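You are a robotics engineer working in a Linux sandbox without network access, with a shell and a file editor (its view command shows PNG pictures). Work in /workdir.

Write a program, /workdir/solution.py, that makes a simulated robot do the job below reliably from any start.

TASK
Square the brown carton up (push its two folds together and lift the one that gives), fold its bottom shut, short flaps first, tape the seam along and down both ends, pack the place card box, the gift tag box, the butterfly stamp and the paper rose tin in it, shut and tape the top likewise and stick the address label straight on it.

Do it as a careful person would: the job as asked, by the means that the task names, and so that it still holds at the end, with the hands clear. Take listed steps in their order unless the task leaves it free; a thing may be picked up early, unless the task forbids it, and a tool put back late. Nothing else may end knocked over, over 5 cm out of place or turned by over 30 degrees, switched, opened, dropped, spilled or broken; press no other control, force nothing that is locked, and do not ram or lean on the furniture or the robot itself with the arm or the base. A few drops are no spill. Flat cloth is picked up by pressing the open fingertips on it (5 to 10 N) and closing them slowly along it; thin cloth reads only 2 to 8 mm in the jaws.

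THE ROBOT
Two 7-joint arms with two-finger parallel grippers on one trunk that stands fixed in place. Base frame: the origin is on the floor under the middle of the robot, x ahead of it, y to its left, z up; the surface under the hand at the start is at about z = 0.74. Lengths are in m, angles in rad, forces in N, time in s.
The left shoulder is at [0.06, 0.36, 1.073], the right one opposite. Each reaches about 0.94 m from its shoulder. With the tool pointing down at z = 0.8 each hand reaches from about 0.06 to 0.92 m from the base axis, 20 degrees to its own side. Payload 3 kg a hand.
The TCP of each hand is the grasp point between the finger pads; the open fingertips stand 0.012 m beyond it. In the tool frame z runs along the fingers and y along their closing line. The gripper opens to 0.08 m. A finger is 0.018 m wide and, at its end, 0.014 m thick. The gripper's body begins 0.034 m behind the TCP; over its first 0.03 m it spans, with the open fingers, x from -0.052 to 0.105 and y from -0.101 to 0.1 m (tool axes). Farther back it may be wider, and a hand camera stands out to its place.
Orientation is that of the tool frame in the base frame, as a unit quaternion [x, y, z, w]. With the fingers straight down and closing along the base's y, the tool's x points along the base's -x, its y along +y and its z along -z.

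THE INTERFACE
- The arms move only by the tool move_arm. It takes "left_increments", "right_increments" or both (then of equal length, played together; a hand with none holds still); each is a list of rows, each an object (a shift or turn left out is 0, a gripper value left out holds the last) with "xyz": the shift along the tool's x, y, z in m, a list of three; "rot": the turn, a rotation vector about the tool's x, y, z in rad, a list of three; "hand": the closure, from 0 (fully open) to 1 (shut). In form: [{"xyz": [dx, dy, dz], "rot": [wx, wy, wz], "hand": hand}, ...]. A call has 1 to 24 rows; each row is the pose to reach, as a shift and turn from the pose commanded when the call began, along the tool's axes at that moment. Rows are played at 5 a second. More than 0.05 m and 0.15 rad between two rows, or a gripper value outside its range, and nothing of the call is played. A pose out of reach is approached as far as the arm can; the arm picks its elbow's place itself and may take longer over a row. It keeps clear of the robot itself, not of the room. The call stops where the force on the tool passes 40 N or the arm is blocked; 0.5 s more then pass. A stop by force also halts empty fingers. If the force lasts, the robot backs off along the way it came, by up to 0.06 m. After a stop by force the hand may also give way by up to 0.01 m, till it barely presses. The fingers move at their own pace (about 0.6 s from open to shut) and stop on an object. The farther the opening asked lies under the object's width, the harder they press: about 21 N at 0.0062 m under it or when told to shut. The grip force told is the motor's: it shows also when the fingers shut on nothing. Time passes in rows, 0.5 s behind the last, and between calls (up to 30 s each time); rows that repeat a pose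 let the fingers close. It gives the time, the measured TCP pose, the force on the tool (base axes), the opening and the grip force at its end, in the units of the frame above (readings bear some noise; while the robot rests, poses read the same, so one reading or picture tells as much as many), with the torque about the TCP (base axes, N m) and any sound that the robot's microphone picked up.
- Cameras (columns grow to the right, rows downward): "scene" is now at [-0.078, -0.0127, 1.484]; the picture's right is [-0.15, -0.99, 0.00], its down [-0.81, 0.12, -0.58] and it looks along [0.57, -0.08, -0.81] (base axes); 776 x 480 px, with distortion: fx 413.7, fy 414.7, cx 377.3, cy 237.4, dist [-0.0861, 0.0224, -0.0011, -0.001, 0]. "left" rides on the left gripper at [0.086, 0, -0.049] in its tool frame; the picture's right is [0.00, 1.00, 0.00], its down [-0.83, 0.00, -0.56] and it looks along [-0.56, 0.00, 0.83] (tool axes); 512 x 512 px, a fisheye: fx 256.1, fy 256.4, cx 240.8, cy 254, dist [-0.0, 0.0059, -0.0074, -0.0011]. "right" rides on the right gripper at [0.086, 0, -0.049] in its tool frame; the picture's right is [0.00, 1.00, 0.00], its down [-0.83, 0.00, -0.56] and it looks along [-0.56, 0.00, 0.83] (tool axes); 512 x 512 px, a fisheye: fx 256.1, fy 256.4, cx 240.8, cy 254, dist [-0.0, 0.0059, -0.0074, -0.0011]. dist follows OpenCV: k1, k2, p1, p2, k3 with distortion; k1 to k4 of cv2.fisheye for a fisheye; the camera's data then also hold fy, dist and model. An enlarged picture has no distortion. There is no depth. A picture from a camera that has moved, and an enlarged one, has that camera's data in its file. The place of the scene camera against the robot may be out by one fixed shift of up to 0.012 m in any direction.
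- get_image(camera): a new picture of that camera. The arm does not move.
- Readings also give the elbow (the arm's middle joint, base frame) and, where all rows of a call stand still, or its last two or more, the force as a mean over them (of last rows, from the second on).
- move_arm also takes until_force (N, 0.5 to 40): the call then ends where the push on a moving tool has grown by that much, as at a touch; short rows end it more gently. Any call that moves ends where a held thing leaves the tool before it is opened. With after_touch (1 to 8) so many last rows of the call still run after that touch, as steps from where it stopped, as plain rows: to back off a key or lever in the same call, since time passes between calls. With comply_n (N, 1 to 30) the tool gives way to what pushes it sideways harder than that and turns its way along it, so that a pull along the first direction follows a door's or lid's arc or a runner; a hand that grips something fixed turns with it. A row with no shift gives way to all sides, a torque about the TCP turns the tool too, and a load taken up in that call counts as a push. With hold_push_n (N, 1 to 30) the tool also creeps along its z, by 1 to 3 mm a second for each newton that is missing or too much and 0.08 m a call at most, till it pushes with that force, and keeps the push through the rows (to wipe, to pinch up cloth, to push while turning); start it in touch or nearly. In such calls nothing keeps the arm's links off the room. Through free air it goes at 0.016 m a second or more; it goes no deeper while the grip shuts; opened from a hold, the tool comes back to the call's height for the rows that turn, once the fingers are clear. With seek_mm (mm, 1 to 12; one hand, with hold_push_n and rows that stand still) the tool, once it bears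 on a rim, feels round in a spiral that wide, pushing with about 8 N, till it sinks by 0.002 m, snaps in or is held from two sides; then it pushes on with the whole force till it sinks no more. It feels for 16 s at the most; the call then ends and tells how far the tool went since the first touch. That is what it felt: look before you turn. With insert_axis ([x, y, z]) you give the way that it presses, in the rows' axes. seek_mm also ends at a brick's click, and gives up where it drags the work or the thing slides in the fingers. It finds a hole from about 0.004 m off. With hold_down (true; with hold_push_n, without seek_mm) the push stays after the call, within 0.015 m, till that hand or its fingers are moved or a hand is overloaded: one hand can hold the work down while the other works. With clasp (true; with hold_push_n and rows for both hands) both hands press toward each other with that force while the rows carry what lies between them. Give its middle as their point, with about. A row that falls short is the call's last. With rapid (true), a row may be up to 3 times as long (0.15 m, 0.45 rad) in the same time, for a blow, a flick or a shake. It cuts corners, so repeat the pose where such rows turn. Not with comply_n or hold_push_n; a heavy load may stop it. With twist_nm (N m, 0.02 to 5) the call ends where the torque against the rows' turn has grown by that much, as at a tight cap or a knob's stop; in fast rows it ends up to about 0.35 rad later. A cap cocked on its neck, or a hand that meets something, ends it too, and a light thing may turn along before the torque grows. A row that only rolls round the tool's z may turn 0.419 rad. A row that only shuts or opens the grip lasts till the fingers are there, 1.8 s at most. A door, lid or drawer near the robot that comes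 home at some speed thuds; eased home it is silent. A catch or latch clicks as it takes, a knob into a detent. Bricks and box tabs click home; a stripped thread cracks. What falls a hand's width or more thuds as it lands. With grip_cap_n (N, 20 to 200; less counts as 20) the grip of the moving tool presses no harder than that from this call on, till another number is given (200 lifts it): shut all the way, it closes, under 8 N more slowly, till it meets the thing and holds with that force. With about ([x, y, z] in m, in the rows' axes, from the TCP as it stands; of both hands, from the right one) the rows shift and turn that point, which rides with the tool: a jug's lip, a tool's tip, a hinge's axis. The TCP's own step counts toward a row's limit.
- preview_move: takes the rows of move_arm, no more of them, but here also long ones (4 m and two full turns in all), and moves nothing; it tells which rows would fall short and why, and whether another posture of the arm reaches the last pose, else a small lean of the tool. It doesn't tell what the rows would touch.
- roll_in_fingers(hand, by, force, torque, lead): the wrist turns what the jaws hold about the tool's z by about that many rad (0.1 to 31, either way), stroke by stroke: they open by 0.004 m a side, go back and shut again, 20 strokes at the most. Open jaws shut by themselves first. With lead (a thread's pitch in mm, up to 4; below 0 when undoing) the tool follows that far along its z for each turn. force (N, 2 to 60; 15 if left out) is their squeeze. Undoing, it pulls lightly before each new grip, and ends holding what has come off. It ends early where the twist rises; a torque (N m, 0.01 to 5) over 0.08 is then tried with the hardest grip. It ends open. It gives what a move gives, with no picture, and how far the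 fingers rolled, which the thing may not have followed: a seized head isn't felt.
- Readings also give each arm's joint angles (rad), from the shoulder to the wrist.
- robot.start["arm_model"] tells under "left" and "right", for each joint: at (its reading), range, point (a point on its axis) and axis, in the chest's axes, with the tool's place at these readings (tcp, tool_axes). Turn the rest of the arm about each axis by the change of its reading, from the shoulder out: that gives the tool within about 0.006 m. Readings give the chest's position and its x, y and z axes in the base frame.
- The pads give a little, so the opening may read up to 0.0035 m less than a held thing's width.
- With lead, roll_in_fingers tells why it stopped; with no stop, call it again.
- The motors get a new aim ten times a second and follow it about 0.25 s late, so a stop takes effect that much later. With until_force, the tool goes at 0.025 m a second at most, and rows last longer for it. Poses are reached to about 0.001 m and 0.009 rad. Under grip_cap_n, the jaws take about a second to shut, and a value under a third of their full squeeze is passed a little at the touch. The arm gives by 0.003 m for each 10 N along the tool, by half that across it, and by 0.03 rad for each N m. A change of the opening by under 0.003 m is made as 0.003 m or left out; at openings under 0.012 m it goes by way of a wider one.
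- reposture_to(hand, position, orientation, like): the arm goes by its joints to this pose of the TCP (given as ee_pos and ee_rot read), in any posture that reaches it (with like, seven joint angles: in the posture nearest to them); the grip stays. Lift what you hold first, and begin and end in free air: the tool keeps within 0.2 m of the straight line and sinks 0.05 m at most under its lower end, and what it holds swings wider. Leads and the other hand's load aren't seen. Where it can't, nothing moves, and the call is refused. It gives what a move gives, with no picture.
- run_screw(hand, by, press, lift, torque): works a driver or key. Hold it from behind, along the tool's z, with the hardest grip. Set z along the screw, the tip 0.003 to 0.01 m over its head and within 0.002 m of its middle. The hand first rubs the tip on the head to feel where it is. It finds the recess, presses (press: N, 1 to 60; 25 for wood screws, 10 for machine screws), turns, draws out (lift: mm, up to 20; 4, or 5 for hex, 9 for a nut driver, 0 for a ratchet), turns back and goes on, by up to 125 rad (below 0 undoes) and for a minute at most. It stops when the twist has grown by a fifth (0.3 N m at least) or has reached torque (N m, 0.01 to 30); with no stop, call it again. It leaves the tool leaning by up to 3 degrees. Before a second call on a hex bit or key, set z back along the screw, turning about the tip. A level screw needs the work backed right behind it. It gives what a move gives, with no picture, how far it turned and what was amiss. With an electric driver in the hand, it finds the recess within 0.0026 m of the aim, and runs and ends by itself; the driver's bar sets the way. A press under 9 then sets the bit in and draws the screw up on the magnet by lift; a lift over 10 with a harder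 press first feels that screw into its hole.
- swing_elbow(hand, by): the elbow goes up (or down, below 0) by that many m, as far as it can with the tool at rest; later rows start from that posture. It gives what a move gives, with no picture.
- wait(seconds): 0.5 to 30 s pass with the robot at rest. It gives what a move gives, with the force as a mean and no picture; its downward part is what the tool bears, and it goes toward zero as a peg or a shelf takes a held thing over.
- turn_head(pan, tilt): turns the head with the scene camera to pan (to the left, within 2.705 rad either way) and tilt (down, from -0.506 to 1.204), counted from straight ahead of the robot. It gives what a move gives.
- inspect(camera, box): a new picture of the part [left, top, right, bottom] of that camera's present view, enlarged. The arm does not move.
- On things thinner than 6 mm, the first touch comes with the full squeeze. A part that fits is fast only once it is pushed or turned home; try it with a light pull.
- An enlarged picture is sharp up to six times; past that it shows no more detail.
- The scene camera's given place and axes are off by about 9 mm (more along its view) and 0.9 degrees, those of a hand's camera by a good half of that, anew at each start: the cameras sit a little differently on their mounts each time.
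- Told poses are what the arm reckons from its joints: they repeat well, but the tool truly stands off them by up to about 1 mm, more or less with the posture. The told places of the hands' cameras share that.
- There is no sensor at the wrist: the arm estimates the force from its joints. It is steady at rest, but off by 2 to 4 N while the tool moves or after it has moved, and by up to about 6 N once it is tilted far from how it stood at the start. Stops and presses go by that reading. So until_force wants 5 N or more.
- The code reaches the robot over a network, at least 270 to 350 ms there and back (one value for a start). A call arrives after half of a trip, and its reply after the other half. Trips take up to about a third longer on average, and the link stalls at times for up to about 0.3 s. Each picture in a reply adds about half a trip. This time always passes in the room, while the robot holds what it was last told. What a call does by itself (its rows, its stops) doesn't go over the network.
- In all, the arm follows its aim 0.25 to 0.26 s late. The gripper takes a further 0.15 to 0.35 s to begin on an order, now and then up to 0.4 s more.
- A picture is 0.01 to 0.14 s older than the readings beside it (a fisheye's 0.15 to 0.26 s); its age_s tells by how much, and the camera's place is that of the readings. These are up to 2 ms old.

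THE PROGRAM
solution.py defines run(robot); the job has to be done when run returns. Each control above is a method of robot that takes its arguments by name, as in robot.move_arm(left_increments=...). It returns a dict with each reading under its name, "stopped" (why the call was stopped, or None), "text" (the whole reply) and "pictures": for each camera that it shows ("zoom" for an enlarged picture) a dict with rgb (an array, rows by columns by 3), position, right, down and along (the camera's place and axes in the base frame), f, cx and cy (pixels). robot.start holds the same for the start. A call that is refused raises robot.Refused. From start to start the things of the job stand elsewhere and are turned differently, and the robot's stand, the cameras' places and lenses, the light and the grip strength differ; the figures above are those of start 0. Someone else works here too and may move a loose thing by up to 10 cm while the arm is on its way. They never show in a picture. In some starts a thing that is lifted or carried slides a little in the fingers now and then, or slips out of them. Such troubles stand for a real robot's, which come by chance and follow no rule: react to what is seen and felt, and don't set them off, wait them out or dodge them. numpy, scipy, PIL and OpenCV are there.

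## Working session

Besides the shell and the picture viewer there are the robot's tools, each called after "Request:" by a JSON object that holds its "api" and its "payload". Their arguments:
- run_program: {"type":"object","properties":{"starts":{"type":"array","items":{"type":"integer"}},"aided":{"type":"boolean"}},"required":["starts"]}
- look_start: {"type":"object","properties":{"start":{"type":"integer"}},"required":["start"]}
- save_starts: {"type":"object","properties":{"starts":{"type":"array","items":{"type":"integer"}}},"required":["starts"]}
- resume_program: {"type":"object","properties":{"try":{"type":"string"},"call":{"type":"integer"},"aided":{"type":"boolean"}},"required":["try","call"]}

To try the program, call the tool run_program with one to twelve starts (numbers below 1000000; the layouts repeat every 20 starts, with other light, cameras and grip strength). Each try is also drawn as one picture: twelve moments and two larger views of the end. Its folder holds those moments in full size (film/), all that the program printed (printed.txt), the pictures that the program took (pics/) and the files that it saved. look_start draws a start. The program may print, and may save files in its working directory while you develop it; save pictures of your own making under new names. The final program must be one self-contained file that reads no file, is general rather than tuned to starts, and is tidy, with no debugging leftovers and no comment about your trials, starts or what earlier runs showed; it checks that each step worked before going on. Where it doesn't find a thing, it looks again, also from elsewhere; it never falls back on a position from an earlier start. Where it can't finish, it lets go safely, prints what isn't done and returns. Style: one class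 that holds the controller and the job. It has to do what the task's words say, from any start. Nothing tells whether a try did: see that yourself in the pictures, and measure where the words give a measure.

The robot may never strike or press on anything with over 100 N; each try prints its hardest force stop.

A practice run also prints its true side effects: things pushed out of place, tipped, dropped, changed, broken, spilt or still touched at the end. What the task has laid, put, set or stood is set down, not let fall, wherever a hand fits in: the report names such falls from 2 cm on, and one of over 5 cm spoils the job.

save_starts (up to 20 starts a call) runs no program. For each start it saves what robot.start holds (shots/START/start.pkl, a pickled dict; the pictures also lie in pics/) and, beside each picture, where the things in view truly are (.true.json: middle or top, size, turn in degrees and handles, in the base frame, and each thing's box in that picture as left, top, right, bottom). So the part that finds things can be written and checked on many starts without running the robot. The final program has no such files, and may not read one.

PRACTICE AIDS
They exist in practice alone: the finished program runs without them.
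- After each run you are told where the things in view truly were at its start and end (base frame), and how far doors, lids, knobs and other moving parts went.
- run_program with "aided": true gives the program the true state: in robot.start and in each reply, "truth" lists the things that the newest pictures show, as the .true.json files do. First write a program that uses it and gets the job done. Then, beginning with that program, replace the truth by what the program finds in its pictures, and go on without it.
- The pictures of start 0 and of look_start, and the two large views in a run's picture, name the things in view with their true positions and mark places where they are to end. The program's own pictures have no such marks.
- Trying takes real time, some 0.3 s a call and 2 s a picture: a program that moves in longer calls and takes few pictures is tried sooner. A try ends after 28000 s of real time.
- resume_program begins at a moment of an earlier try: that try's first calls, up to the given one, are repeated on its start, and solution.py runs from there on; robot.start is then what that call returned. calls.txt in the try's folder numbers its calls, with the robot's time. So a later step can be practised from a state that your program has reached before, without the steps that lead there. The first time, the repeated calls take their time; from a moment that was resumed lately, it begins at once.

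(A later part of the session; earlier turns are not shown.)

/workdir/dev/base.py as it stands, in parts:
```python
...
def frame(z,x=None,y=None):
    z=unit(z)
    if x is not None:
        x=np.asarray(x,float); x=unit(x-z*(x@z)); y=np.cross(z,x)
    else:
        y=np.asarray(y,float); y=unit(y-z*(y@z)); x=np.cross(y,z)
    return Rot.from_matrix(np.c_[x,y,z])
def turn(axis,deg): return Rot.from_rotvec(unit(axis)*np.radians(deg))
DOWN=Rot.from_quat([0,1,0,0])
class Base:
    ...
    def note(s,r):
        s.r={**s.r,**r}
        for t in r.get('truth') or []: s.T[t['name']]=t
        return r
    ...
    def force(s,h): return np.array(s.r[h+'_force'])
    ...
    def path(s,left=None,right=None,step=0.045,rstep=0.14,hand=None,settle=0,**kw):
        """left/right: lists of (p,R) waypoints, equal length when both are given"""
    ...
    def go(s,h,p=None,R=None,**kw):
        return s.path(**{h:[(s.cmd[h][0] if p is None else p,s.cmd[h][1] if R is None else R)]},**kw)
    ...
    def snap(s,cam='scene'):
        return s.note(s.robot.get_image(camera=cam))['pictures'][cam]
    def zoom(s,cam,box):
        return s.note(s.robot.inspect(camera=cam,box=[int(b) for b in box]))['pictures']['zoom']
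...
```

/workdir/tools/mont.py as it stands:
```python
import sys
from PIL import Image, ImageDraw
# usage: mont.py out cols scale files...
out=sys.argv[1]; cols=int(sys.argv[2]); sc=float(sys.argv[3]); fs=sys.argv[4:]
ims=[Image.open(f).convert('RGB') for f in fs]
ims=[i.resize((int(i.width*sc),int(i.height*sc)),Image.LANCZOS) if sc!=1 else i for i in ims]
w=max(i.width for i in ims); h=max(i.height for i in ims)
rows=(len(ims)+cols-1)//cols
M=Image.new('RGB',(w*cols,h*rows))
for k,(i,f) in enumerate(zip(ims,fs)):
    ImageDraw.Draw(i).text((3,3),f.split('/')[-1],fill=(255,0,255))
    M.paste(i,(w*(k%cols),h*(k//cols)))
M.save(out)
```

Request:
{"api": "resume_program", "payload": {"try": "017_start7", "call": 26, "aided": true}}

```text
start 7: the program ran to its end; ended at 71 s after 14 calls; force stops 0; side effects: carton right is still touched; carton left is still touched; picture: runs/019_start7/film.png
truly, at the start (base frame, m): brown carton middle [0.51, 0.07, 0.742], turned -90.0 degrees; place card box middle [0.523, 0.368, 0.762], turned 101.0 degrees; brown carton inside top [0.465, 0.07, 0.818], turned -90.0 degrees; gift tag box middle [0.502, 0.46, 0.76], turned 101.0 degrees; butterfly stamp middle [0.653, 0.393, 0.759], turned 106.0 degrees; paper rose tin middle [0.635, 0.486, 0.762], turned 101.0 degrees; address label middle [0.544, -0.435, 0.815], turned -90.0 degrees; carton leaflet middle [0.83, -0.02, 0.873], turned -90.0 degrees; brown carton back top flap middle [0.599, -0.08, 0.751], turned to 0.0 degrees (shut 90.0, open 0.0); brown carton back wall middle [0.51, -0.08, 0.751], turned to 178.0 degrees (shut 90.0, open 0.0); red parcel tape gun middle [0.53, -0.29, 0.769], turned 0.0 degrees; order board middle [0.575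, 0.426, 0.743], turned 101.0 degrees; brown carton front top flap middle [0.599, 0.07, 0.742], turned to 0.0 degrees (shut 90.0, open 0.0); brown carton back bottom flap middle [0.421, -0.08, 0.751], turned to 0.0 degrees (shut 90.0, open 0.0); brown carton left top flap middle [0.595, 0.105, 0.748], turned to 0.0 degrees (shut 90.0, open 0.0); brown carton left bottom flap middle [0.425, 0.105, 0.748], turned to 0.0 degrees (shut 90.0, open 0.0)
truly, at the end (base frame, m): brown carton middle [0.49, 0.06, 0.754], turned -92.0 degrees; place card box middle [0.523, 0.368, 0.762], turned 101.0 degrees; gift tag box middle [0.502, 0.46, 0.76], turned 101.0 degrees; butterfly stamp middle [0.653, 0.393, 0.759], turned 106.0 degrees; paper rose tin middle [0.635, 0.486, 0.762], turned 101.0 degrees; address label middle [0.544, -0.435, 0.815], turned -90.0 degrees; brown carton right wall middle [0.485, -0.078, 0.838], turned to 62.5 degrees (shut 90.0, open 0.0); brown carton left wall middle [0.493, 0.144, 0.814], turned to 62.5 degrees (shut 90.0, open 0.0); brown carton right top flap middle [0.57, -0.081, 0.838], turned to -0.0 degrees (shut 90.0, open 0.0); brown carton left top flap middle [0.577, 0.141, 0.814], turned to 0.0 degrees (shut 90.0, open 0.0); brown carton back wall middle [0.488, 0.007, 0.898], turned to 117.5 degrees (shut 90.0, open 0.0); brown carton right bottom flap middle [0.4, -0.075, 0.838], turned to -0.0 degrees (shut 90.0, open 0.0); brown carton left bottom flap middle [0.408, 0.147, 0.814], turned to 0.0 degrees (shut 90.0, open 0.0); brown carton back top flap middle [0.577, 0.004, 0.898], turned to 0.1 degrees (shut 90.0, open 0.0); brown carton back bottom flap middle [0.399, 0.01, 0.898], turned to 0.1 degrees (shut 90.0, open 0.0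); brown carton front top flap middle [0.578, 0.057, 0.755], turned to 0.3 degrees (shut 90.0, open 0.0)
truly, parts that move: brown carton back top flap turns from 90 (shut) to 0 (open) degrees: 0 at the start, 0 to 0.1 on the way, 0.1 at the end; brown carton back wall turns from 90 (shut) to 0 (open) degrees: 178 at the start, 93.6 to 178 on the way, 117.5 at the end; brown carton front top flap turns from 90 (shut) to 0 (open) degrees: 0 at the start, 0 to 0.3 on the way, 0.3 at the end; brown carton back bottom flap turns from 90 (shut) to 0 (open) degrees: 0 at the start, 0 to 0.1 on the way, 0.1 at the end; brown carton left top flap turns from 90 (shut) to 0 (open) degrees: 0 at the start, 0 to 0 on the way, 0 at the end; brown carton left bottom flap turns from 90 (shut) to 0 (open) degrees: 0 at the start, 0 to 0 on the way, 0 at the end; brown carton right wall turns from 90 (shut) to 0 (open) degrees: 86.4 at the start, 62.5 to 86.4 on the way, 62.5 at the end; brown carton left wall turns from 90 (shut) to 0 (open) degrees: 86.4 at the start, 62.5 to 86.4 on the way, 62.5 at the end
clasp L [4.4 4.3 0.8] R [-3.2 -3.1 -0.4] t 57.8 C [0.508, 0.019, 0.752] yaw -90.0 tilt 6 | bw 101.9 | fbf 0.1 | ftf 0.1 | lbf -0 | ltf -0 | lw 78.1 | rbf -0 | rtf -0 | rw 78.1
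0.01 L [ 4.   3.1 -0.1] R [-3.  -1.  -0.4] t 59.4 C [0.508, 0.029, 0.755] yaw -90.0 tilt 7 | bw 110.4 | fbf 0.1 | ftf 0.1 | lbf -0 | ltf -0 | lw 69.6 | rbf -0 | rtf -0 | rw 69.6
0.03 L [ 1.4  0.7 -0.4] R [-2.6 -0.9 -1. ] t 60.5 C [0.508, 0.035, 0.755] yaw -90.0 tilt 7 | bbf 0.1 | btf 0.1 | bw 110.8 | lbf -0 | ltf -0 | lw 69.2 | rbf -0 | rtf -0 | rw 69.2
0.06 L [2.5 1.3 1.4] R [-2.9 -1.2 -1.2] t 62.1 C [0.508, 0.041, 0.754] yaw -90.0 tilt 6 | bbf 0.1 | btf 0.1 | bw 109.9 | lbf 0 | ltf 0 | lw 70.1 | rbf -0 | rtf -0 | rw 70.1
10 L [2.8 1.2 2.7] R [-2.7 -0.4  1. ] t 65.0 C [0.501, 0.051, 0.75] yaw -92.0 tilt 5 | bbf 0.1 | btf 0.1 | bw 108.6 | lbf 0 | ltf 0 | lw 71.4 | rbf -0 | rtf -0 | rw 71.4
20 L [3.  2.  1.9] R [-3.1 -0.9  1.6] t 66.4 C [0.501, 0.052, 0.752] yaw -92.0 tilt 6 | bbf 0.1 | btf 0.1 | bw 110.7 | lbf 0 | ltf 0 | lw 69.3 | rbf -0 | rtf -0 | rw 69.3
40 L [2.  1.9 2.4] R [-4.2 -0.8  0.4] t 68.2 C [0.497, 0.054, 0.754] yaw -93.0 tilt 7 | bbf 0.1 | btf 0.1 | bw 113.8 | lbf 0 | ltf 0 | lw 66.2 | rbf -0 | rtf -0 | rw 66.2
60 L [2.5 1.7 1.5] R [-5.1 -2.8  0.6] t 70.0 C [0.49, 0.059, 0.754] yaw -92.0 tilt 6 | bbf 0.1 | btf 0.1 | bw 117.2 | lbf 0 | ltf 0 | lw 62.8 | rbf -0 | rtf -0 | rw 62.8
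```

```bash
cd /workdir && d=$(ls -d runs/* | tail -1); python3 tools/mont.py /tmp/a.png 2 1 $d/pics/*zoom.png
```

```text
(no output)
```

View /tmp/a.png

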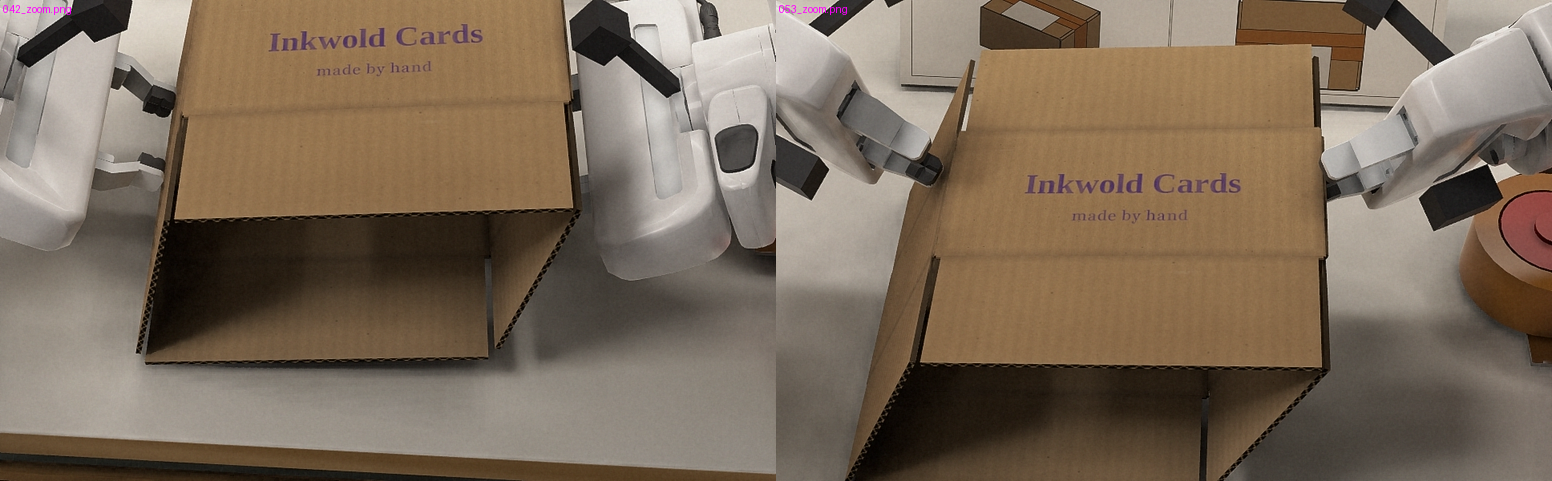

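```bash
cd /workdir && cat > dev/e10.py <<'EOF'
E=np.array([0.0088,0,0.0123]); F=np.array([0,0,0.0123])
def run(robot):
    s=Base(robot)
    def rep(tag): print(tag,'R',s.force('right'),'e',np.round((s.pose('right')[0]-s.cmd['right'][0])*1e3,1),s.T['brown carton']['centre'])
    Rl=frame(-Z,x=-X)
    s.path(left=[([0.51,0.2,0.9],Rl)],right=[([0.51,-0.12,0.9],DOWN)],hand=0.6)
    s.path(left=[([0.51,0.165,0.77],Rl)],right=[([0.51,-0.14,0.8],DOWN)]); s.snap()
    s.go('left',[0.51,0.165,0.751],step=0.004); print(s.force('left'))
    for name,R,e in (('flat',DOWN,F),('edge25',turn(Y,-25)*DOWN,E),('edge-25',turn(Y,25)*DOWN,E*[-1,1,1])):
        P=np.array([0.5,-0.13,0.7525])
        pose=lambda d,dz:(P+X*d+Z*dz-R.apply(e),R)
        print(name,R.apply(E),R.apply(E*[-1,1,1]))
        s.path(right=[pose(0,0.02),pose(0,0.003)],step=0.01); rep('above')
        s.path(right=[pose(0,-0.004)],step=0.002,settle=2); rep('press')
        for d in (0.002,0.005,0.01,0.02):
            s.path(right=[pose(d,-0.004)],step=0.002); rep(d)
        s.note(robot.wait(seconds=5)); rep('wait')
        s.path(right=[pose(0.0,-0.004)],step=0.002); rep('back')
        s.note(robot.wait(seconds=5)); rep('wait')
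        s.path(right=[pose(0,0.03)],step=0.02)
EOF
cat dev/base.py dev/e10.py > solution.py
```

```text
(no output)
```

Request:
{"api": "run_program", "payload": {"starts": [7], "aided": true}}

```text
start 7: the program ran to its end; ended at 84 s after 34 calls; force stops 0; side effects: carton left is still touched; picture: runs/020_start7/film.png
truly, at the start (base frame, m): brown carton middle [0.51, 0.07, 0.742], turned -90.0 degrees; place card box middle [0.523, 0.368, 0.762], turned 101.0 degrees; brown carton inside top [0.465, 0.07, 0.818], turned -90.0 degrees; gift tag box middle [0.502, 0.46, 0.76], turned 101.0 degrees; butterfly stamp middle [0.653, 0.393, 0.759], turned 106.0 degrees; paper rose tin middle [0.635, 0.486, 0.762], turned 101.0 degrees; address label middle [0.544, -0.435, 0.815], turned -90.0 degrees; carton leaflet middle [0.83, -0.02, 0.873], turned -90.0 degrees; brown carton back top flap middle [0.599, -0.08, 0.751], turned to 0.0 degrees (shut 90.0, open 0.0); brown carton back wall middle [0.51, -0.08, 0.751], turned to 178.0 degrees (shut 90.0, open 0.0); red parcel tape gun middle [0.53, -0.29, 0.769], turned 0.0 degrees; order board middle [0.575, 0.426, 0.743], turned 101.0 degrees; brown carton front top flap middle [0.599, 0.07, 0.742], turned to 0.0 degrees (shut 90.0, open 0.0); brown carton back bottom flap middle [0.421, -0.08, 0.751], turned to 0.0 degrees (shut 90.0, open 0.0); brown carton left top flap middle [0.595, 0.105, 0.748], turned to 0.0 degrees (shut 90.0, open 0.0); brown carton left bottom flap middle [0.425, 0.105, 0.748], turned to 0.0 degrees (shut 90.0, open 0.0)
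truly, at the end (base frame, m): brown carton middle [0.519, 0.07, 0.742], turned -85.0 degrees; place card box middle [0.523, 0.368, 0.762], turned 101.0 degrees; brown carton inside top [0.475, 0.066, 0.818], turned -85.0 degrees; gift tag box middle [0.502, 0.46, 0.76], turned 101.0 degrees; butterfly stamp middle [0.653, 0.393, 0.759], turned 106.0 degrees; paper rose tin middle [0.635, 0.486, 0.762], turned 101.0 degrees; address label middle [0.544, -0.435, 0.815], turned -90.0 degrees; brown carton left wall middle [0.516, 0.105, 0.748], turned to 2.0 degrees (shut 90.0, open 0.0); brown carton back wall middle [0.533, -0.079, 0.751], turned to 178.0 degrees (shut 90.0, open 0.0); brown carton back bottom flap middle [0.444, -0.088, 0.751], turned to 0.0 degrees (shut 90.0, open 0.0); brown carton left top flap middle [0.6, 0.112, 0.748], turned to 0.0 degrees (shut 90.0, open 0.0); brown carton left bottom flap middle [0.431, 0.097, 0.748], turned to 0.0 degrees (shut 90.0, open 0.0); brown carton front top flap middle [0.607, 0.078, 0.742], turned to 0.1 degrees (shut 90.0, open 0.0); brown carton front bottom flap middle [0.431, 0.062, 0.742], turned to 0.1 degrees (shut 90.0, open 0.0); brown carton back top flap middle [0.621, -0.071, 0.751], turned to 0.0 degrees (shut 90.0, open 0.0); red parcel tape gun middle [0.53, -0.29, 0.769], turned 0.0 degrees
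truly, parts that move: brown carton back top flap turns from 90 (shut) to 0 (open) degrees: 0 at the start, 0 to 0 on the way, 0 at the end; brown carton back wall turns from 90 (shut) to 0 (open) degrees: 178 at the start, 178 to 178 on the way, 178 at the end; brown carton front top flap turns from 90 (shut) to 0 (open) degrees: 0 at the start, 0 to 0.1 on the way, 0.1 at the end; brown carton back bottom flap turns from 90 (shut) to 0 (open) degrees: 0 at the start, 0 to 0 on the way, 0 at the end; brown carton left top flap turns from 90 (shut) to 0 (open) degrees: 0 at the start, 0 to 0 on the way, 0 at the end; brown carton left bottom flap turns from 90 (shut) to 0 (open) degrees: 0 at the start, 0 to 0 on the way, 0 at the end; brown carton left wall turns from 90 (shut) to 0 (open) degrees: 2 at the start, 2 to 2 on the way, 2 at the end; brown carton front bottom flap turns from 90 (shut) to 0 (open) degrees: 0 at the start, 0 to 0.1 on the way, 0.1 at the end
[-4.4 -0.3 22.5]
flat [-0.0088  0.     -0.0123] [ 0.0088  0.     -0.0123]
above R [0.  1.5 1.2] e [-0.1  0.5 -0.4] [0.51, 0.07, 0.742]
press R [-2.5  0.4  9.7] e [0.2 0.5 4.4] [0.51, 0.07, 0.742]
0.002 R [-6.2 -0.4 10.8] e [-1.   0.6  4.4] [0.51, 0.07, 0.742]
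0.005 R [-6.   1.7 10.2] e [-1.6  0.6  4.2] [0.511, 0.07, 0.742]
0.01 R [-6.9  0.  10.8] e [-0.9  0.8  4.1] [0.513, 0.07, 0.742]
0.02 R [-7.2  1.2 10.2] e [-1.8  0.5  4.3] [0.516, 0.07, 0.742]
wait R [-4.9  1.4  9.3] e [-0.8  0.5  4.3] [0.516, 0.07, 0.742]
back R [4.1 0.5 6.5] e [3.3 0.  4.2] [0.513, 0.069, 0.742]
wait R [2.8 0.4 7.5] e [2.8 0.1 4.2] [0.513, 0.069, 0.742]
edge25 [-0.0028  0.     -0.0149] [ 0.0132  0.     -0.0074]
above R [ 0.3  0.5 -1.2] e [-0.1 -0.1  0.1] [0.513, 0.069, 0.742]
press R [-2.1 -1.3  9.4] e [-0.3  0.3  4.1] [0.513, 0.069, 0.742]
0.002 R [-4.5 -1.7 10.6] e [-2.1  0.4  4.1] [0.513, 0.069, 0.742]
0.005 R [-6.5  0.3 10.7] e [-2.5  0.6  4.4] [0.514, 0.069, 0.742]
0.01 R [-7.   0.9 10.2] e [-2.1  0.8  4.2] [0.515, 0.07, 0.742]
0.02 R [-7.2  0.   9.1] e [-3.1  1.2  4.2] [0.518, 0.07, 0.742]
wait R [-4.4  0.   8.7] e [-1.4  1.4  4.2] [0.518, 0.07, 0.742]
back R [5.8 0.3 7.9] e [2.6 0.7 4.1] [0.516, 0.069, 0.742]
wait R [4.4 0.7 8.2] e [1.8 0.9 4.2] [0.516, 0.069, 0.742]
edge-25 [-0.0132  0.     -0.0074] [ 0.0028  0.     -0.0149]
above R [-2.2  1.3  1. ] e [0.4 0.1 0. ] [0.516, 0.069, 0.742]
press R [-7.4 -1.  12.9] e [-0.1  0.1  4.1] [0.516, 0.069, 0.742]
0.002 R [-9.1 -1.2 13.9] e [-1.5  0.1  4.1] [0.516, 0.069, 0.742]
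0.005 R [-9.2 -0.9 14. ] e [-1.9  0.4  4.2] [0.517, 0.07, 0.742]
0.01 R [-9.5  1.  13.9] e [-1.2  0.8  4.1] [0.518, 0.07, 0.742]
0.02 R [-10.2   1.1  14.3] e [-2.   1.1  4. ] [0.521, 0.071, 0.742]
wait R [-7.3  1.4 13.3] e [-0.5  0.9  4.1] [0.521, 0.071, 0.742]
back R [2.5 1.9 9.5] e [3.6 0.1 4.3] [0.519, 0.07, 0.742]
wait R [ 1.   1.6 10.2] e [3.1 0.2 4.1] [0.519, 0.07, 0.742]
```

```bash
cd /workdir && d=$(ls -d runs/* | tail -1); head -12 $d/printed.txt
```

```text
[-4.4 -0.3 22.5]
flat [-0.0088  0.     -0.0123] [ 0.0088  0.     -0.0123]
above R [0.  1.5 1.2] e [-0.1  0.5 -0.4] [0.51, 0.07, 0.742]
press R [-2.5  0.4  9.7] e [0.2 0.5 4.4] [0.51, 0.07, 0.742]
0.002 R [-6.2 -0.4 10.8] e [-1.   0.6  4.4] [0.51, 0.07, 0.742]
0.005 R [-6.   1.7 10.2] e [-1.6  0.6  4.2] [0.511, 0.07, 0.742]
0.01 R [-6.9  0.  10.8] e [-0.9  0.8  4.1] [0.513, 0.07, 0.742]
0.02 R [-7.2  1.2 10.2] e [-1.8  0.5  4.3] [0.516, 0.07, 0.742]
wait R [-4.9  1.4  9.3] e [-0.8  0.5  4.3] [0.516, 0.07, 0.742]
back R [4.1 0.5 6.5] e [3.3 0.  4.2] [0.513, 0.069, 0.742]
wait R [2.8 0.4 7.5] e [2.8 0.1 4.2] [0.513, 0.069, 0.742]
edge25 [-0.0028  0.     -0.0149] [ 0.0132  0.     -0.0074]
```

```bash
cd /workdir && cat > dev/e9.py <<'EOF'
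E=np.array([0.0088,0,0.0123]); F=np.array([0,0,0.0123])
def run(robot):
    s=Base(robot)
    def rep(tag): print(tag,'L',s.force('left'),'R',s.force('right'),'e',*[np.round((s.pose(h)[0]-s.cmd[h][0])*1e3,1)[1:] for h in ('left','right')],[s.T['brown carton'+n]['centre'][1:] for n in ('',' left wall',' right wall')],s.T['brown carton']['tilt'],s.T['brown carton left wall']['now'])
    u=Y; v=X; C=np.array([0.508,0.012,0.818])
    def H(side,C,roll,d):
        R=turn(u,roll)*turn(v,-side*65)*frame(-Z,x=-side*u)
        return (C+side*u*(0.113+d)-R.apply(E),R)
    def both(C,roll,d): return dict(left=[H(1,C,roll,d)],right=[H(-1,C,roll,d)])
    s.path(**both(C+Z*0.17,0,0.06),hand=0.4)
    s.path(**both(C+Z*0.03,0,0.03)); s.snap(); rep('a')
    s.path(**both(C,0,0.02),step=0.02); rep('b')
    for d in (0.014,0.008,0.004,0.002,0.001,0,-0.001,-0.002,-0.003):
        s.path(**both(C,0,d),step=0.002); rep(d)
        if d in (0.004,0): s.zoom('scene',[300,200,500,330]); s.snap('right'); s.snap('left'); s.snap()
EOF
cat dev/base.py dev/e9.py > solution.py
```

```text
(no output)
```

Request:
{"api": "resume_program", "payload": {"try": "017_start7", "call": 26, "aided": true}}

```text
start 7: the program ran to its end; ended at 71 s after 21 calls; force stops 0; side effects: carton right is still touched; carton left is still touched; picture: runs/021_start7/film.png
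truly, at the start (base frame, m): brown carton middle [0.51, 0.07, 0.742], turned -90.0 degrees; place card box middle [0.523, 0.368, 0.762], turned 101.0 degrees; brown carton inside top [0.465, 0.07, 0.818], turned -90.0 degrees; gift tag box middle [0.502, 0.46, 0.76], turned 101.0 degrees; butterfly stamp middle [0.653, 0.393, 0.759], turned 106.0 degrees; paper rose tin middle [0.635, 0.486, 0.762], turned 101.0 degrees; address label middle [0.544, -0.435, 0.815], turned -90.0 degrees; carton leaflet middle [0.83, -0.02, 0.873], turned -90.0 degrees; brown carton back top flap middle [0.599, -0.08, 0.751], turned to 0.0 degrees (shut 90.0, open 0.0); brown carton back wall middle [0.51, -0.08, 0.751], turned to 178.0 degrees (shut 90.0, open 0.0); red parcel tape gun middle [0.53, -0.29, 0.769], turned 0.0 degrees; order board middle [0.575, 0.426, 0.743], turned 101.0 degrees; brown carton front top flap middle [0.599, 0.07, 0.742], turned to 0.0 degrees (shut 90.0, open 0.0); brown carton back bottom flap middle [0.421, -0.08, 0.751], turned to 0.0 degrees (shut 90.0, open 0.0); brown carton left top flap middle [0.595, 0.105, 0.748], turned to 0.0 degrees (shut 90.0, open 0.0); brown carton left bottom flap middle [0.425, 0.105, 0.748], turned to 0.0 degrees (shut 90.0, open 0.0)
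truly, at the end (base frame, m): brown carton middle [0.508, 0.026, 0.755], turned -90.0 degrees; place card box middle [0.523, 0.368, 0.762], turned 101.0 degrees; brown carton inside top [0.464, 0.035, 0.831], turned -90.0 degrees; gift tag box middle [0.502, 0.46, 0.76], turned 101.0 degrees; paper rose tin middle [0.635, 0.486, 0.762], turned 101.0 degrees; address label middle [0.544, -0.435, 0.815], turned -90.0 degrees; brown carton left wall middle [0.508, 0.121, 0.817], turned to 70.2 degrees (shut 90.0, open 0.0); brown carton right wall middle [0.508, -0.101, 0.842], turned to 70.2 degrees (shut 90.0, open 0.0); brown carton left top flap middle [0.593, 0.121, 0.817], turned to -0.0 degrees (shut 90.0, open 0.0); brown carton left bottom flap middle [0.423, 0.121, 0.817], turned to -0.0 degrees (shut 90.0, open 0.0); brown carton right top flap middle [0.593, -0.101, 0.842], turned to -0.0 degrees (shut 90.0, open 0.0); brown carton right bottom flap middle [0.423, -0.101, 0.842], turned to -0.0 degrees (shut 90.0, open 0.0); brown carton back wall middle [0.508, -0.007, 0.905], turned to 109.8 degrees (shut 90.0, open 0.0); brown carton front top flap middle [0.597, 0.026, 0.755], turned to 0.1 degrees (shut 90.0, open 0.0); brown carton front bottom flap middle [0.419, 0.026, 0.755], turned to 0.1 degrees (shut 90.0, open 0.0); brown carton back top flap middle [0.597, -0.007, 0.904], turned to 0.1 degrees (shut 90.0, open 0.0)
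truly, parts that move: brown carton back top flap turns from 90 (shut) to 0 (open) degrees: 0 at the start, 0 to 0.1 on the way, 0.1 at the end; brown carton back wall turns from 90 (shut) to 0 (open) degrees: 178 at the start, 93.6 to 178 on the way, 109.8 at the end; brown carton front top flap turns from 90 (shut) to 0 (open) degrees: 0 at the start, 0 to 0.1 on the way, 0.1 at the end; brown carton back bottom flap turns from 90 (shut) to 0 (open) degrees: 0 at the start, 0 to 0.1 on the way, 0.1 at the end; brown carton left top flap turns from 90 (shut) to 0 (open) degrees: 0 at the start, 0 to 0 on the way, -0 at the end; brown carton left bottom flap turns from 90 (shut) to 0 (open) degrees: 0 at the start, 0 to 0 on the way, -0 at the end; brown carton right wall turns from 90 (shut) to 0 (open) degrees: 86.4 at the start, 70.2 to 86.4 on the way, 70.2 at the end; brown carton left wall turns from 90 (shut) to 0 (open) degrees: 86.4 at the start, 70.2 to 86.4 on the way, 70.2 at the end
a L [ 2.2 -0.5  0.1] R [-2.8  0.5 -0.4] e [-0.4 -0.4] [0.8 0.6] [[0.017, 0.742], [0.124, 0.819], [-0.1, 0.818]] 0 86.4
b L [ 1.6 -0.5  0.3] R [-3.  -0.3 -0.6] e [-0.2 -0.8] [ 1.  -0.2] [[0.017, 0.742], [0.124, 0.819], [-0.1, 0.818]] 0 86.4
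0.014 L [ 1.8  1.  -0.3] R [-2.7 -0.1 -0.5] e [ 0.2 -0.3] [ 0.7 -0. ] [[0.017, 0.742], [0.124, 0.819], [-0.1, 0.818]] 0 86.4
0.008 L [1.7 1.4 0. ] R [-2.6  0.2  0.1] e [-0.1 -0.7] [ 1.2 -0. ] [[0.017, 0.742], [0.124, 0.819], [-0.1, 0.818]] 0 86.4
0.004 L [1.3 0.6 0. ] R [-2.8  0.4 -0.5] e [ 0.1 -0.4] [ 0.8 -0. ] [[0.017, 0.742], [0.124, 0.819], [-0.1, 0.818]] 0 86.4
0.002 L [ 0.2  0.3 -0.8] R [-2.6  0.3  0.1] e [-0.3 -0.5] [1.1 0.1] [[0.017, 0.742], [0.124, 0.819], [-0.1, 0.818]] 0 86.4
0.001 L [ 0.3  0.2 -0.9] R [-2.4 -0.2 -0.3] e [ 0.8 -0.5] [ 0.9 -0.1] [[0.017, 0.742], [0.124, 0.819], [-0.099, 0.818]] 0 86.4
0 L [ 0.5  2.  -0.8] R [-2.3 -1.7 -0.3] e [ 1.5 -0.4] [ 0.1 -0.1] [[0.018, 0.742], [0.125, 0.819], [-0.099, 0.818]] 0 86.2
-0.001 L [0.6 5.1 0.1] R [-2.4 -4.6 -0.5] e [ 2.3 -0. ] [-0.9 -0.1] [[0.018, 0.742], [0.124, 0.819], [-0.099, 0.818]] 0 86.1
-0.002 L [0.3 7.2 0.1] R [-2.6 -6.6 -0.6] e [2.9 0.3] [-2.  -0.2] [[0.018, 0.742], [0.124, 0.819], [-0.099, 0.818]] 0 86.0
-0.003 L [0.9 3.2 0.2] R [-2.2 -1.4 -0.3] e [0.4 0.1] [0.5 0.5] [[0.026, 0.755], [0.121, 0.817], [-0.101, 0.842]] 7 70.4
```

```bash
cd /workdir && cat > dev/e9.py <<'EOF'
E=np.array([0.0088,0,0.0123]); F=np.array([0,0,0.0123])
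def run(robot):
    s=Base(robot)
    def rep(tag): print(tag,'L',s.force('left'),'R',s.force('right'),[s.T['brown carton'+n]['centre'] for n in ('',' left wall',' right wall')],s.T['brown carton']['tilt'],s.T['brown carton left wall']['now'])
    u=Y; v=X
    def H(side,C,roll,d,t):
        R=turn(u,roll)*turn(v,-side*t)*frame(-Z,x=-side*u)
        return (C+side*u*(0.113+d)-R.apply(E),R)
    def both(C,roll,d,t=65): return dict(left=[H(1,C,roll,d,t)],right=[H(-1,C,roll,d,t)])
    C=np.array([0.508,0.012,0.818])
    s.path(**both(C+Z*0.17,0,0.06),hand=0.3); s.snap()
    for name,dz,t,ds in (('top',0.065,60,(0,-0.002,-0.004,-0.006)),('flat',0.05,88,(0,-0.002,-0.003,-0.005)),('mid',0,65,(0.001,-0.0005))):
        print(name)
        a,b=[np.array(s.T['brown carton'+n]['centre']) for n in (' left wall',' right wall')]
        C=(a+b)/2+Z*dz-Y*dz*np.cos(np.radians(s.T['brown carton left wall']['now']))
        s.path(**both(C,0,0.02,t)); s.path(**both(C,0,0.004,t),step=0.01)
        for d in ds:
            s.path(**both(C,0,d,t),step=0.002); rep(d)
        s.path(**both(C+Z*0.03,0,d,t),step=0.01); rep('up')
        s.note(robot.wait(seconds=3)); rep('wait')
        s.path(**both(C+Z*0.001,0,d,t),step=0.01)
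        s.path(**both(C,0,0.02,t),step=0.005); rep('open')
EOF
cat dev/base.py dev/e9.py > solution.py
```

```text
(no output)
```

Request:
{"api": "resume_program", "payload": {"try": "017_start7", "call": 26, "aided": true}}

```text
start 7: the program ran to its end; ended at 99 s after 30 calls; force stops 2, the hardest at 44 N; side effects: none; picture: runs/022_start7/film.png
truly, at the start (base frame, m): brown carton middle [0.51, 0.07, 0.742], turned -90.0 degrees; place card box middle [0.523, 0.368, 0.762], turned 101.0 degrees; brown carton inside top [0.465, 0.07, 0.818], turned -90.0 degrees; gift tag box middle [0.502, 0.46, 0.76], turned 101.0 degrees; butterfly stamp middle [0.653, 0.393, 0.759], turned 106.0 degrees; paper rose tin middle [0.635, 0.486, 0.762], turned 101.0 degrees; address label middle [0.544, -0.435, 0.815], turned -90.0 degrees; carton leaflet middle [0.83, -0.02, 0.873], turned -90.0 degrees; brown carton back top flap middle [0.599, -0.08, 0.751], turned to 0.0 degrees (shut 90.0, open 0.0); brown carton back wall middle [0.51, -0.08, 0.751], turned to 178.0 degrees (shut 90.0, open 0.0); red parcel tape gun middle [0.53, -0.29, 0.769], turned 0.0 degrees; order board middle [0.575, 0.426, 0.743], turned 101.0 degrees; brown carton front top flap middle [0.599, 0.07, 0.742], turned to 0.0 degrees (shut 90.0, open 0.0); brown carton back bottom flap middle [0.421, -0.08, 0.751], turned to 0.0 degrees (shut 90.0, open 0.0); brown carton left top flap middle [0.595, 0.105, 0.748], turned to 0.0 degrees (shut 90.0, open 0.0); brown carton left bottom flap middle [0.425, 0.105, 0.748], turned to 0.0 degrees (shut 90.0, open 0.0)
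truly, at the end (base frame, m): brown carton middle [0.506, -0.001, 0.742], turned -90.0 degrees; place card box middle [0.523, 0.368, 0.762], turned 101.0 degrees; gift tag box middle [0.502, 0.46, 0.76], turned 101.0 degrees; paper rose tin middle [0.635, 0.486, 0.762], turned 101.0 degrees; address label middle [0.544, -0.435, 0.815], turned -90.0 degrees; brown carton left wall middle [0.506, 0.103, 0.818], turned to 83.9 degrees (shut 90.0, open 0.0); brown carton right wall middle [0.507, -0.12, 0.818], turned to 83.9 degrees (shut 90.0, open 0.0); brown carton left top flap middle [0.591, 0.104, 0.818], turned to 0.0 degrees (shut 90.0, open 0.0); brown carton right top flap middle [0.591, -0.12, 0.818], turned to -0.0 degrees (shut 90.0, open 0.0); brown carton left bottom flap middle [0.421, 0.103, 0.818], turned to 0.0 degrees (shut 90.0, open 0.0); brown carton right bottom flap middle [0.422, -0.12, 0.818], turned to -0.0 degrees (shut 90.0, open 0.0); red parcel tape gun middle [0.53, -0.292, 0.769], turned 0.0 degrees; brown carton back wall middle [0.506, -0.016, 0.895], turned to 96.1 degrees (shut 90.0, open 0.0); brown carton front top flap middle [0.595, 0.0, 0.742], turned to 0.2 degrees (shut 90.0, open 0.0); brown carton front bottom flap middle [0.418, -0.001, 0.742], turned to 0.1 degrees (shut 90.0, open 0.0); brown carton back top flap middle [0.595, -0.016, 0.895], turned to 0.1 degrees (shut 90.0, open 0.0)
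truly, parts that move: brown carton back top flap turns from 90 (shut) to 0 (open) degrees: 0 at the start, 0 to 0.1 on the way, 0.1 at the end; brown carton back wall turns from 90 (shut) to 0 (open) degrees: 178 at the start, 86.7 to 178 on the way, 96.1 at the end; brown carton front top flap turns from 90 (shut) to 0 (open) degrees: 0 at the start, 0 to 0.2 on the way, 0.2 at the end; brown carton back bottom flap turns from 90 (shut) to 0 (open) degrees: 0 at the start, 0 to 0.1 on the way, 0.1 at the end; brown carton left top flap turns from 90 (shut) to 0 (open) degrees: 0 at the start, 0 to 0 on the way, 0 at the end; brown carton left bottom flap turns from 90 (shut) to 0 (open) degrees: 0 at the start, 0 to 0 on the way, 0 at the end; brown carton right wall turns from 90 (shut) to 0 (open) degrees: 86.4 at the start, 59.1 to 93.3 on the way, 83.9 at the end; brown carton left wall turns from 90 (shut) to 0 (open) degrees: 86.4 at the start, 59.1 to 93.3 on the way, 83.9 at the end
[[0.508, 0.017, 0.742], [0.509, 0.124, 0.819], [0.508, -0.1, 0.818]] 0 86.4
-0.004 L [ 2.3  5.  -0.2] R [-2.4 -0.2 -0.3] [[0.508, 0.031, 0.758], [0.508, 0.128, 0.818], [0.508, -0.093, 0.851]] 9 70.9
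-0.006 L [2.3 3.7 0.3] R [-2.7 -0.1 -0.5] [[0.508, 0.033, 0.763], [0.509, 0.128, 0.817], [0.508, -0.092, 0.859]] 11 67.0
up L [ 1.8  0.5 -0.9] R [-2.6  0.5 -0.7] [[0.507, 0.045, 0.742], [0.508, 0.136, 0.816], [0.507, -0.088, 0.815]] 0 73.8
wait L [ 1.8  0.5 -0.8] R [-2.6  0.9 -0.4] [[0.507, 0.045, 0.742], [0.508, 0.136, 0.816], [0.507, -0.088, 0.815]] 0 73.8
   STOP stopped in row 3 (right hand): the force on the tool passed its limit at 44 N (the readings are from after the stop); the commanded pose is now the measured one
open L [ 0.9 -2.4  1.3] R [-2.7  1.6 -0.5] [[0.505, 0.061, 0.742], [0.505, 0.135, 0.809], [0.505, -0.089, 0.807]] 0 59.5
flat
0 L [ 0.5 12.8  3.2] R [ -4.1 -13.1   0.6] [[0.506, 0.061, 0.742], [0.506, 0.134, 0.809], [0.506, -0.089, 0.807]] 0 59.1
-0.002 L [ 0.8 16.1  2.1] R [ -4.  -16.5   0.7] [[0.506, 0.061, 0.742], [0.507, 0.134, 0.809], [0.506, -0.089, 0.807]] 0 59.4
-0.003 L [ 0.4 17.9  4. ] R [ -2.9 -19.    0.5] [[0.507, 0.061, 0.742], [0.507, 0.134, 0.809], [0.506, -0.089, 0.807]] 0 59.3
-0.005 L [-1.  22.2  5.1] R [ -3.5 -22.8   1.2] [[0.507, 0.06, 0.742], [0.508, 0.134, 0.809], [0.507, -0.09, 0.807]] 0 59.2
up L [ 2.1 10.4 -0.8] R [ -3.5 -11.9  -1.3] [[0.506, -0.006, 0.754], [0.506, 0.108, 0.834], [0.506, -0.116, 0.828]] 2 93.3
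wait L [ 2.  10.6 -0.7] R [ -3.4 -11.7  -1.2] [[0.506, -0.006, 0.754], [0.506, 0.108, 0.834], [0.506, -0.115, 0.828]] 2 93.3
   STOP stopped in row 3 (right hand): the force on the tool passed its limit at 40 N (the readings are from after the stop); the commanded pose is now the measured one
open L [ 1.9 -1.4  1.9] R [-3.7  0.9  0. ] [[0.507, -0.003, 0.742], [0.506, 0.104, 0.819], [0.507, -0.12, 0.818]] 0 86.4
mid
0.001 L [ 1.6 -1.  -0.7] R [-2.2 -0.1 -0.7] [[0.507, -0.003, 0.742], [0.506, 0.104, 0.819], [0.507, -0.12, 0.818]] 0 86.4
-0.0005 L [0.9 1.6 0. ] R [-2.5 -2.5 -0.6] [[0.507, -0.003, 0.742], [0.506, 0.103, 0.819], [0.507, -0.12, 0.818]] 0 86.0
up L [ 2.9  2.  -0.8] R [-4.1 -1.8 -0.4] [[0.506, -0.001, 0.742], [0.506, 0.106, 0.819], [0.506, -0.118, 0.818]] 0 85.9
wait L [ 2.9  1.8 -0.8] R [-4.1 -1.7 -0.5] [[0.506, -0.001, 0.742], [0.506, 0.106, 0.819], [0.507, -0.118, 0.818]] 0 85.8
open L [ 1.7 -0.4 -1.2] R [-2.8 -1.1  1.4] [[0.506, -0.001, 0.742], [0.506, 0.103, 0.818], [0.507, -0.12, 0.818]] 0 83.9
```

```bash
cd /workdir && d=$(ls -d runs/* | tail -1); head -9 $d/printed.txt
```

```text
top
0 L [ 1.6  4.1 -0.6] R [-2.6 -1.1 -0.3] [[0.508, 0.017, 0.742], [0.509, 0.124, 0.819], [0.508, -0.1, 0.818]] 0 86.5
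-0.002 L [ 1.3  8.2 -0.5] R [-2.9 -5.5 -0.5] [[0.508, 0.017, 0.742], [0.509, 0.124, 0.819], [0.508, -0.1, 0.818]] 0 86.4
-0.004 L [ 2.3  5.  -0.2] R [-2.4 -0.2 -0.3] [[0.508, 0.031, 0.758], [0.508, 0.128, 0.818], [0.508, -0.093, 0.851]] 9 70.9
-0.006 L [2.3 3.7 0.3] R [-2.7 -0.1 -0.5] [[0.508, 0.033, 0.763], [0.509, 0.128, 0.817], [0.508, -0.092, 0.859]] 11 67.0
up L [ 1.8  0.5 -0.9] R [-2.6  0.5 -0.7] [[0.507, 0.045, 0.742], [0.508, 0.136, 0.816], [0.507, -0.088, 0.815]] 0 73.8
wait L [ 1.8  0.5 -0.8] R [-2.6  0.9 -0.4] [[0.507, 0.045, 0.742], [0.508, 0.136, 0.816], [0.507, -0.088, 0.815]] 0 73.8
   STOP stopped in row 3 (right hand): the force on the tool passed its limit at 44 N (the readings are from after the stop); the commanded pose is now the measured one
open L [ 0.9 -2.4  1.3] R [-2.7  1.6 -0.5] [[0.505, 0.061, 0.742], [0.505, 0.135, 0.809], [0.505, -0.089, 0.807]] 0 59.5
```

```bash
cd /workdir && cat > dev/e10.py <<'EOF'
E=np.array([0.0088,0,0.0123]); F=np.array([0,0,0.0123])
def run(robot):
    s=Base(robot)
    def test(h,name,P,R,e,d,dz=-0.004):
        pose=lambda k,dz:(P+d*k+Z*dz-R.apply(e),R)
        s.path(**{h:[pose(0,0.04)]}); s.path(**{h:[pose(0,0.003)]},step=0.015)
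        s.path(**{h:[pose(0,dz)]},step=0.002)
        out=[]
        for k in (0.012,0):
            s.path(**{h:[pose(k,dz)]},step=0.002); err=(s.pose(h)[0]-s.cmd[h][0])*1e3
            out.append((s.force(h)@d,err@d,s.force(h)[2],err[2])); c=s.T['brown carton']; out[-1]+=(c['centre'][0],c['centre'][1])
        s.path(**{h:[pose(0,0.04)]},step=0.02)
        o=np.array(out); print(name,'Ft %.1f et %.1f Fn %.1f en %.1f'%((o[1,0]-o[0,0])/2,(o[1,1]-o[0,1])/2,o[:,2].mean(),o[:,3].mean()),o[:,4:].ravel())
    s.path(left=[([0.51,0.2,0.9],DOWN)],right=[([0.51,-0.12,0.9],DOWN)],hand=0.4)
    s.path(left=[([0.51,0.14,0.78],DOWN)],right=[([0.51,-0.14,0.82],DOWN)]); s.snap()
    s.go('left',[0.51,0.14,0.749],step=0.004); print(s.force('left'))
    P=np.array([0.5,-0.13,0.7525])
    test('right','back x flat',P,DOWN,F,X)
    test('right','back y flat',P,DOWN,F,Y)
    test('right','back x 25',P,turn(Y,-25)*DOWN,E,X)
    test('right','back x 25 light',P,turn(Y,-25)*DOWN,E,X,-0.0015)
    test('right','back x 33',P,turn(Y,-33)*DOWN,E*1,X)
    test('right','back x -35',P,turn(Y,35)*DOWN,E*[-1,1,1],X)
    s.path(left=[([0.51,0.14,0.82],DOWN)],right=[([0.51,-0.13,0.8],DOWN)])
    s.go('right',[0.51,-0.13,0.753],step=0.004); print(s.force('right'))
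    P=np.array([0.5,0.12,0.7485])
    test('left','left x flat',P,DOWN,F,X)
    test('left','left y flat',P,DOWN,F,Y)
    test('left','left x 25',P,turn(Y,-25)*DOWN,E,X)
    test('left','table x flat',np.array([0.5,0.25,0.74]),frame(-Z,x=-Y),F,X)
EOF
cat dev/base.py dev/e10.py > solution.py
```

```text
(no output)
```

Request:
{"api": "run_program", "payload": {"starts": [7], "aided": true}}

```text
start 7: the program ran to its end; ended at 116 s after 66 calls; force stops 1, the hardest at 40 N; side effects: carton back is still touched; picture: runs/023_start7/film.png
truly, at the start (base frame, m): brown carton middle [0.51, 0.07, 0.742], turned -90.0 degrees; place card box middle [0.523, 0.368, 0.762], turned 101.0 degrees; brown carton inside top [0.465, 0.07, 0.818], turned -90.0 degrees; gift tag box middle [0.502, 0.46, 0.76], turned 101.0 degrees; butterfly stamp middle [0.653, 0.393, 0.759], turned 106.0 degrees; paper rose tin middle [0.635, 0.486, 0.762], turned 101.0 degrees; address label middle [0.544, -0.435, 0.815], turned -90.0 degrees; carton leaflet middle [0.83, -0.02, 0.873], turned -90.0 degrees; brown carton back top flap middle [0.599, -0.08, 0.751], turned to 0.0 degrees (shut 90.0, open 0.0); brown carton back wall middle [0.51, -0.08, 0.751], turned to 178.0 degrees (shut 90.0, open 0.0); red parcel tape gun middle [0.53, -0.29, 0.769], turned 0.0 degrees; order board middle [0.575, 0.426, 0.743], turned 101.0 degrees; brown carton front top flap middle [0.599, 0.07, 0.742], turned to 0.0 degrees (shut 90.0, open 0.0); brown carton back bottom flap middle [0.421, -0.08, 0.751], turned to 0.0 degrees (shut 90.0, open 0.0); brown carton left top flap middle [0.595, 0.105, 0.748], turned to 0.0 degrees (shut 90.0, open 0.0); brown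 carton left bottom flap middle [0.425, 0.105, 0.748], turned to 0.0 degrees (shut 90.0, open 0.0)
truly, at the end (base frame, m): brown carton middle [0.52, 0.071, 0.746], turned -89.0 degrees; place card box middle [0.523, 0.368, 0.762], turned 101.0 degrees; brown carton inside top [0.476, 0.067, 0.822], turned -89.0 degrees; gift tag box middle [0.502, 0.46, 0.76], turned 101.0 degrees; butterfly stamp middle [0.653, 0.393, 0.759], turned 106.0 degrees; paper rose tin middle [0.635, 0.486, 0.762], turned 101.0 degrees; address label middle [0.544, -0.435, 0.815], turned -90.0 degrees; brown carton back wall middle [0.524, -0.079, 0.749], turned to 178.0 degrees (shut 90.0, open 0.0); brown carton back bottom flap middle [0.435, -0.081, 0.749], turned to 0.0 degrees (shut 90.0, open 0.0); brown carton back top flap middle [0.612, -0.077, 0.749], turned to 0.0 degrees (shut 90.0, open 0.0); brown carton left wall middle [0.52, 0.106, 0.753], turned to 2.0 degrees (shut 90.0, open 0.0); red parcel tape gun middle [0.53, -0.29, 0.769], turned 0.0 degrees; brown carton left bottom flap middle [0.435, 0.104, 0.753], turned to 0.0 degrees (shut 90.0, open 0.0); brown carton left top flap middle [0.605, 0.107, 0.753], turned to 0.0 degrees (shut 90.0, open 0.0); order board middle [0.575, 0.426, 0.743], turned 101.0 degrees; brown carton front bottom flap middle [0.432, 0.069, 0.746], turned to 0.1 degrees (shut 90.0, open 0.0)
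truly, parts that move: brown carton back top flap turns from 90 (shut) to 0 (open) degrees: 0 at the start, 0 to 0 on the way, 0 at the end; brown carton back wall turns from 90 (shut) to 0 (open) degrees: 178 at the start, 178 to 178 on the way, 178 at the end; brown carton front top flap turns from 90 (shut) to 0 (open) degrees: 0 at the start, 0 to 0.1 on the way, 0.1 at the end; brown carton back bottom flap turns from 90 (shut) to 0 (open) degrees: 0 at the start, 0 to 0 on the way, 0 at the end; brown carton left top flap turns from 90 (shut) to 0 (open) degrees: 0 at the start, 0 to 0 on the way, 0 at the end; brown carton left bottom flap turns from 90 (shut) to 0 (open) degrees: 0 at the start, 0 to 0 on the way, 0 at the end; brown carton left wall turns from 90 (shut) to 0 (open) degrees: 2 at the start, 2 to 2 on the way, 2 at the end; brown carton front bottom flap turns from 90 (shut) to 0 (open) degrees: 0 at the start, 0 to 0.1 on the way, 0.1 at the end
[-9.   1.5 28.6]
back x flat Ft 6.0 et 2.3 Fn 8.5 en 4.2 [0.514 0.069 0.513 0.069]
back y flat Ft 4.0 et 2.0 Fn 10.0 en 4.2 [0.513 0.069 0.513 0.069]
back x 25 Ft 5.8 et 2.4 Fn 9.5 en 4.1 [0.515 0.069 0.514 0.069]
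back x 25 light Ft 3.4 et 1.2 Fn 5.1 en 1.7 [0.515 0.069 0.515 0.068]
back x 33 Ft 6.0 et 2.5 Fn 10.2 en 4.1 [0.516 0.069 0.515 0.068]
back x -35 Ft 6.4 et 2.7 Fn 13.1 en 4.2 [0.516 0.069 0.516 0.069]
[-6.8 -3.9 23.1]
left x flat Ft 9.7 et 3.9 Fn 15.4 en 6.4 [0.522 0.069 0.519 0.07 ]
left y flat Ft 11.3 et 4.4 Fn 13.6 en 6.4 [0.518 0.071 0.518 0.071]
left x 25 Ft 9.7 et 3.7 Fn 14.7 en 6.1 [0.525 0.069 0.522 0.07 ]
   STOP stopped in row 3 (left hand): the force on the tool passed its limit at 40 N (the readings are from after the stop); the commanded pose is now the measured one
table x flat Ft 0.8 et 1.4 Fn 2.0 en 2.0 [0.52  0.071 0.52  0.071]
```

```bash
cd /workdir && cat > dev/e9.py <<'EOF'
E=np.array([0.0088,0,0.0123]); F=np.array([0,0,0.0123])
def run(robot):
    s=Base(robot)
    def rep(tag): print(tag,'L',s.force('left'),'R',s.force('right'),[s.T['brown carton'+n]['centre'] for n in ('',' left wall',' right wall')],s.T['brown carton']['tilt'],s.T['brown carton left wall']['now'])
    u=Y; v=X
    def H(side,C,roll,d,t):
        R=turn(u,roll)*turn(v,-side*t)*frame(-Z,x=-side*u)
        return (C+side*u*(0.113+d)-R.apply(E),R)
    def both(C,roll,d,t=65): return dict(left=[H(1,C,roll,d,t)],right=[H(-1,C,roll,d,t)])
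    C=np.array([0.508,0.012,0.818])
    s.path(**both(C+Z*0.17,0,0.06),hand=0.3); s.snap()
    t=72
    s.path(**both(C,0,0.02,t)); s.path(**both(C,0,0.004,t),step=0.01)
    d=-0.001
    s.path(**both(C,0,d,t),step=0.002); rep(d)
    for dz in (0.003,0.006,0.012,0.03):
        s.path(**both(C+Z*dz,0,d,t),step=0.002); rep('up %g'%dz)
    s.note(robot.wait(seconds=3)); rep('wait')
    for d in (-0.002,-0.003,-0.004,-0.006):
        s.path(**both(C+Z*dz,0,d,t),step=0.002); rep(d)
EOF
cat dev/base.py dev/e9.py > solution.py
```

```text
(no output)
```

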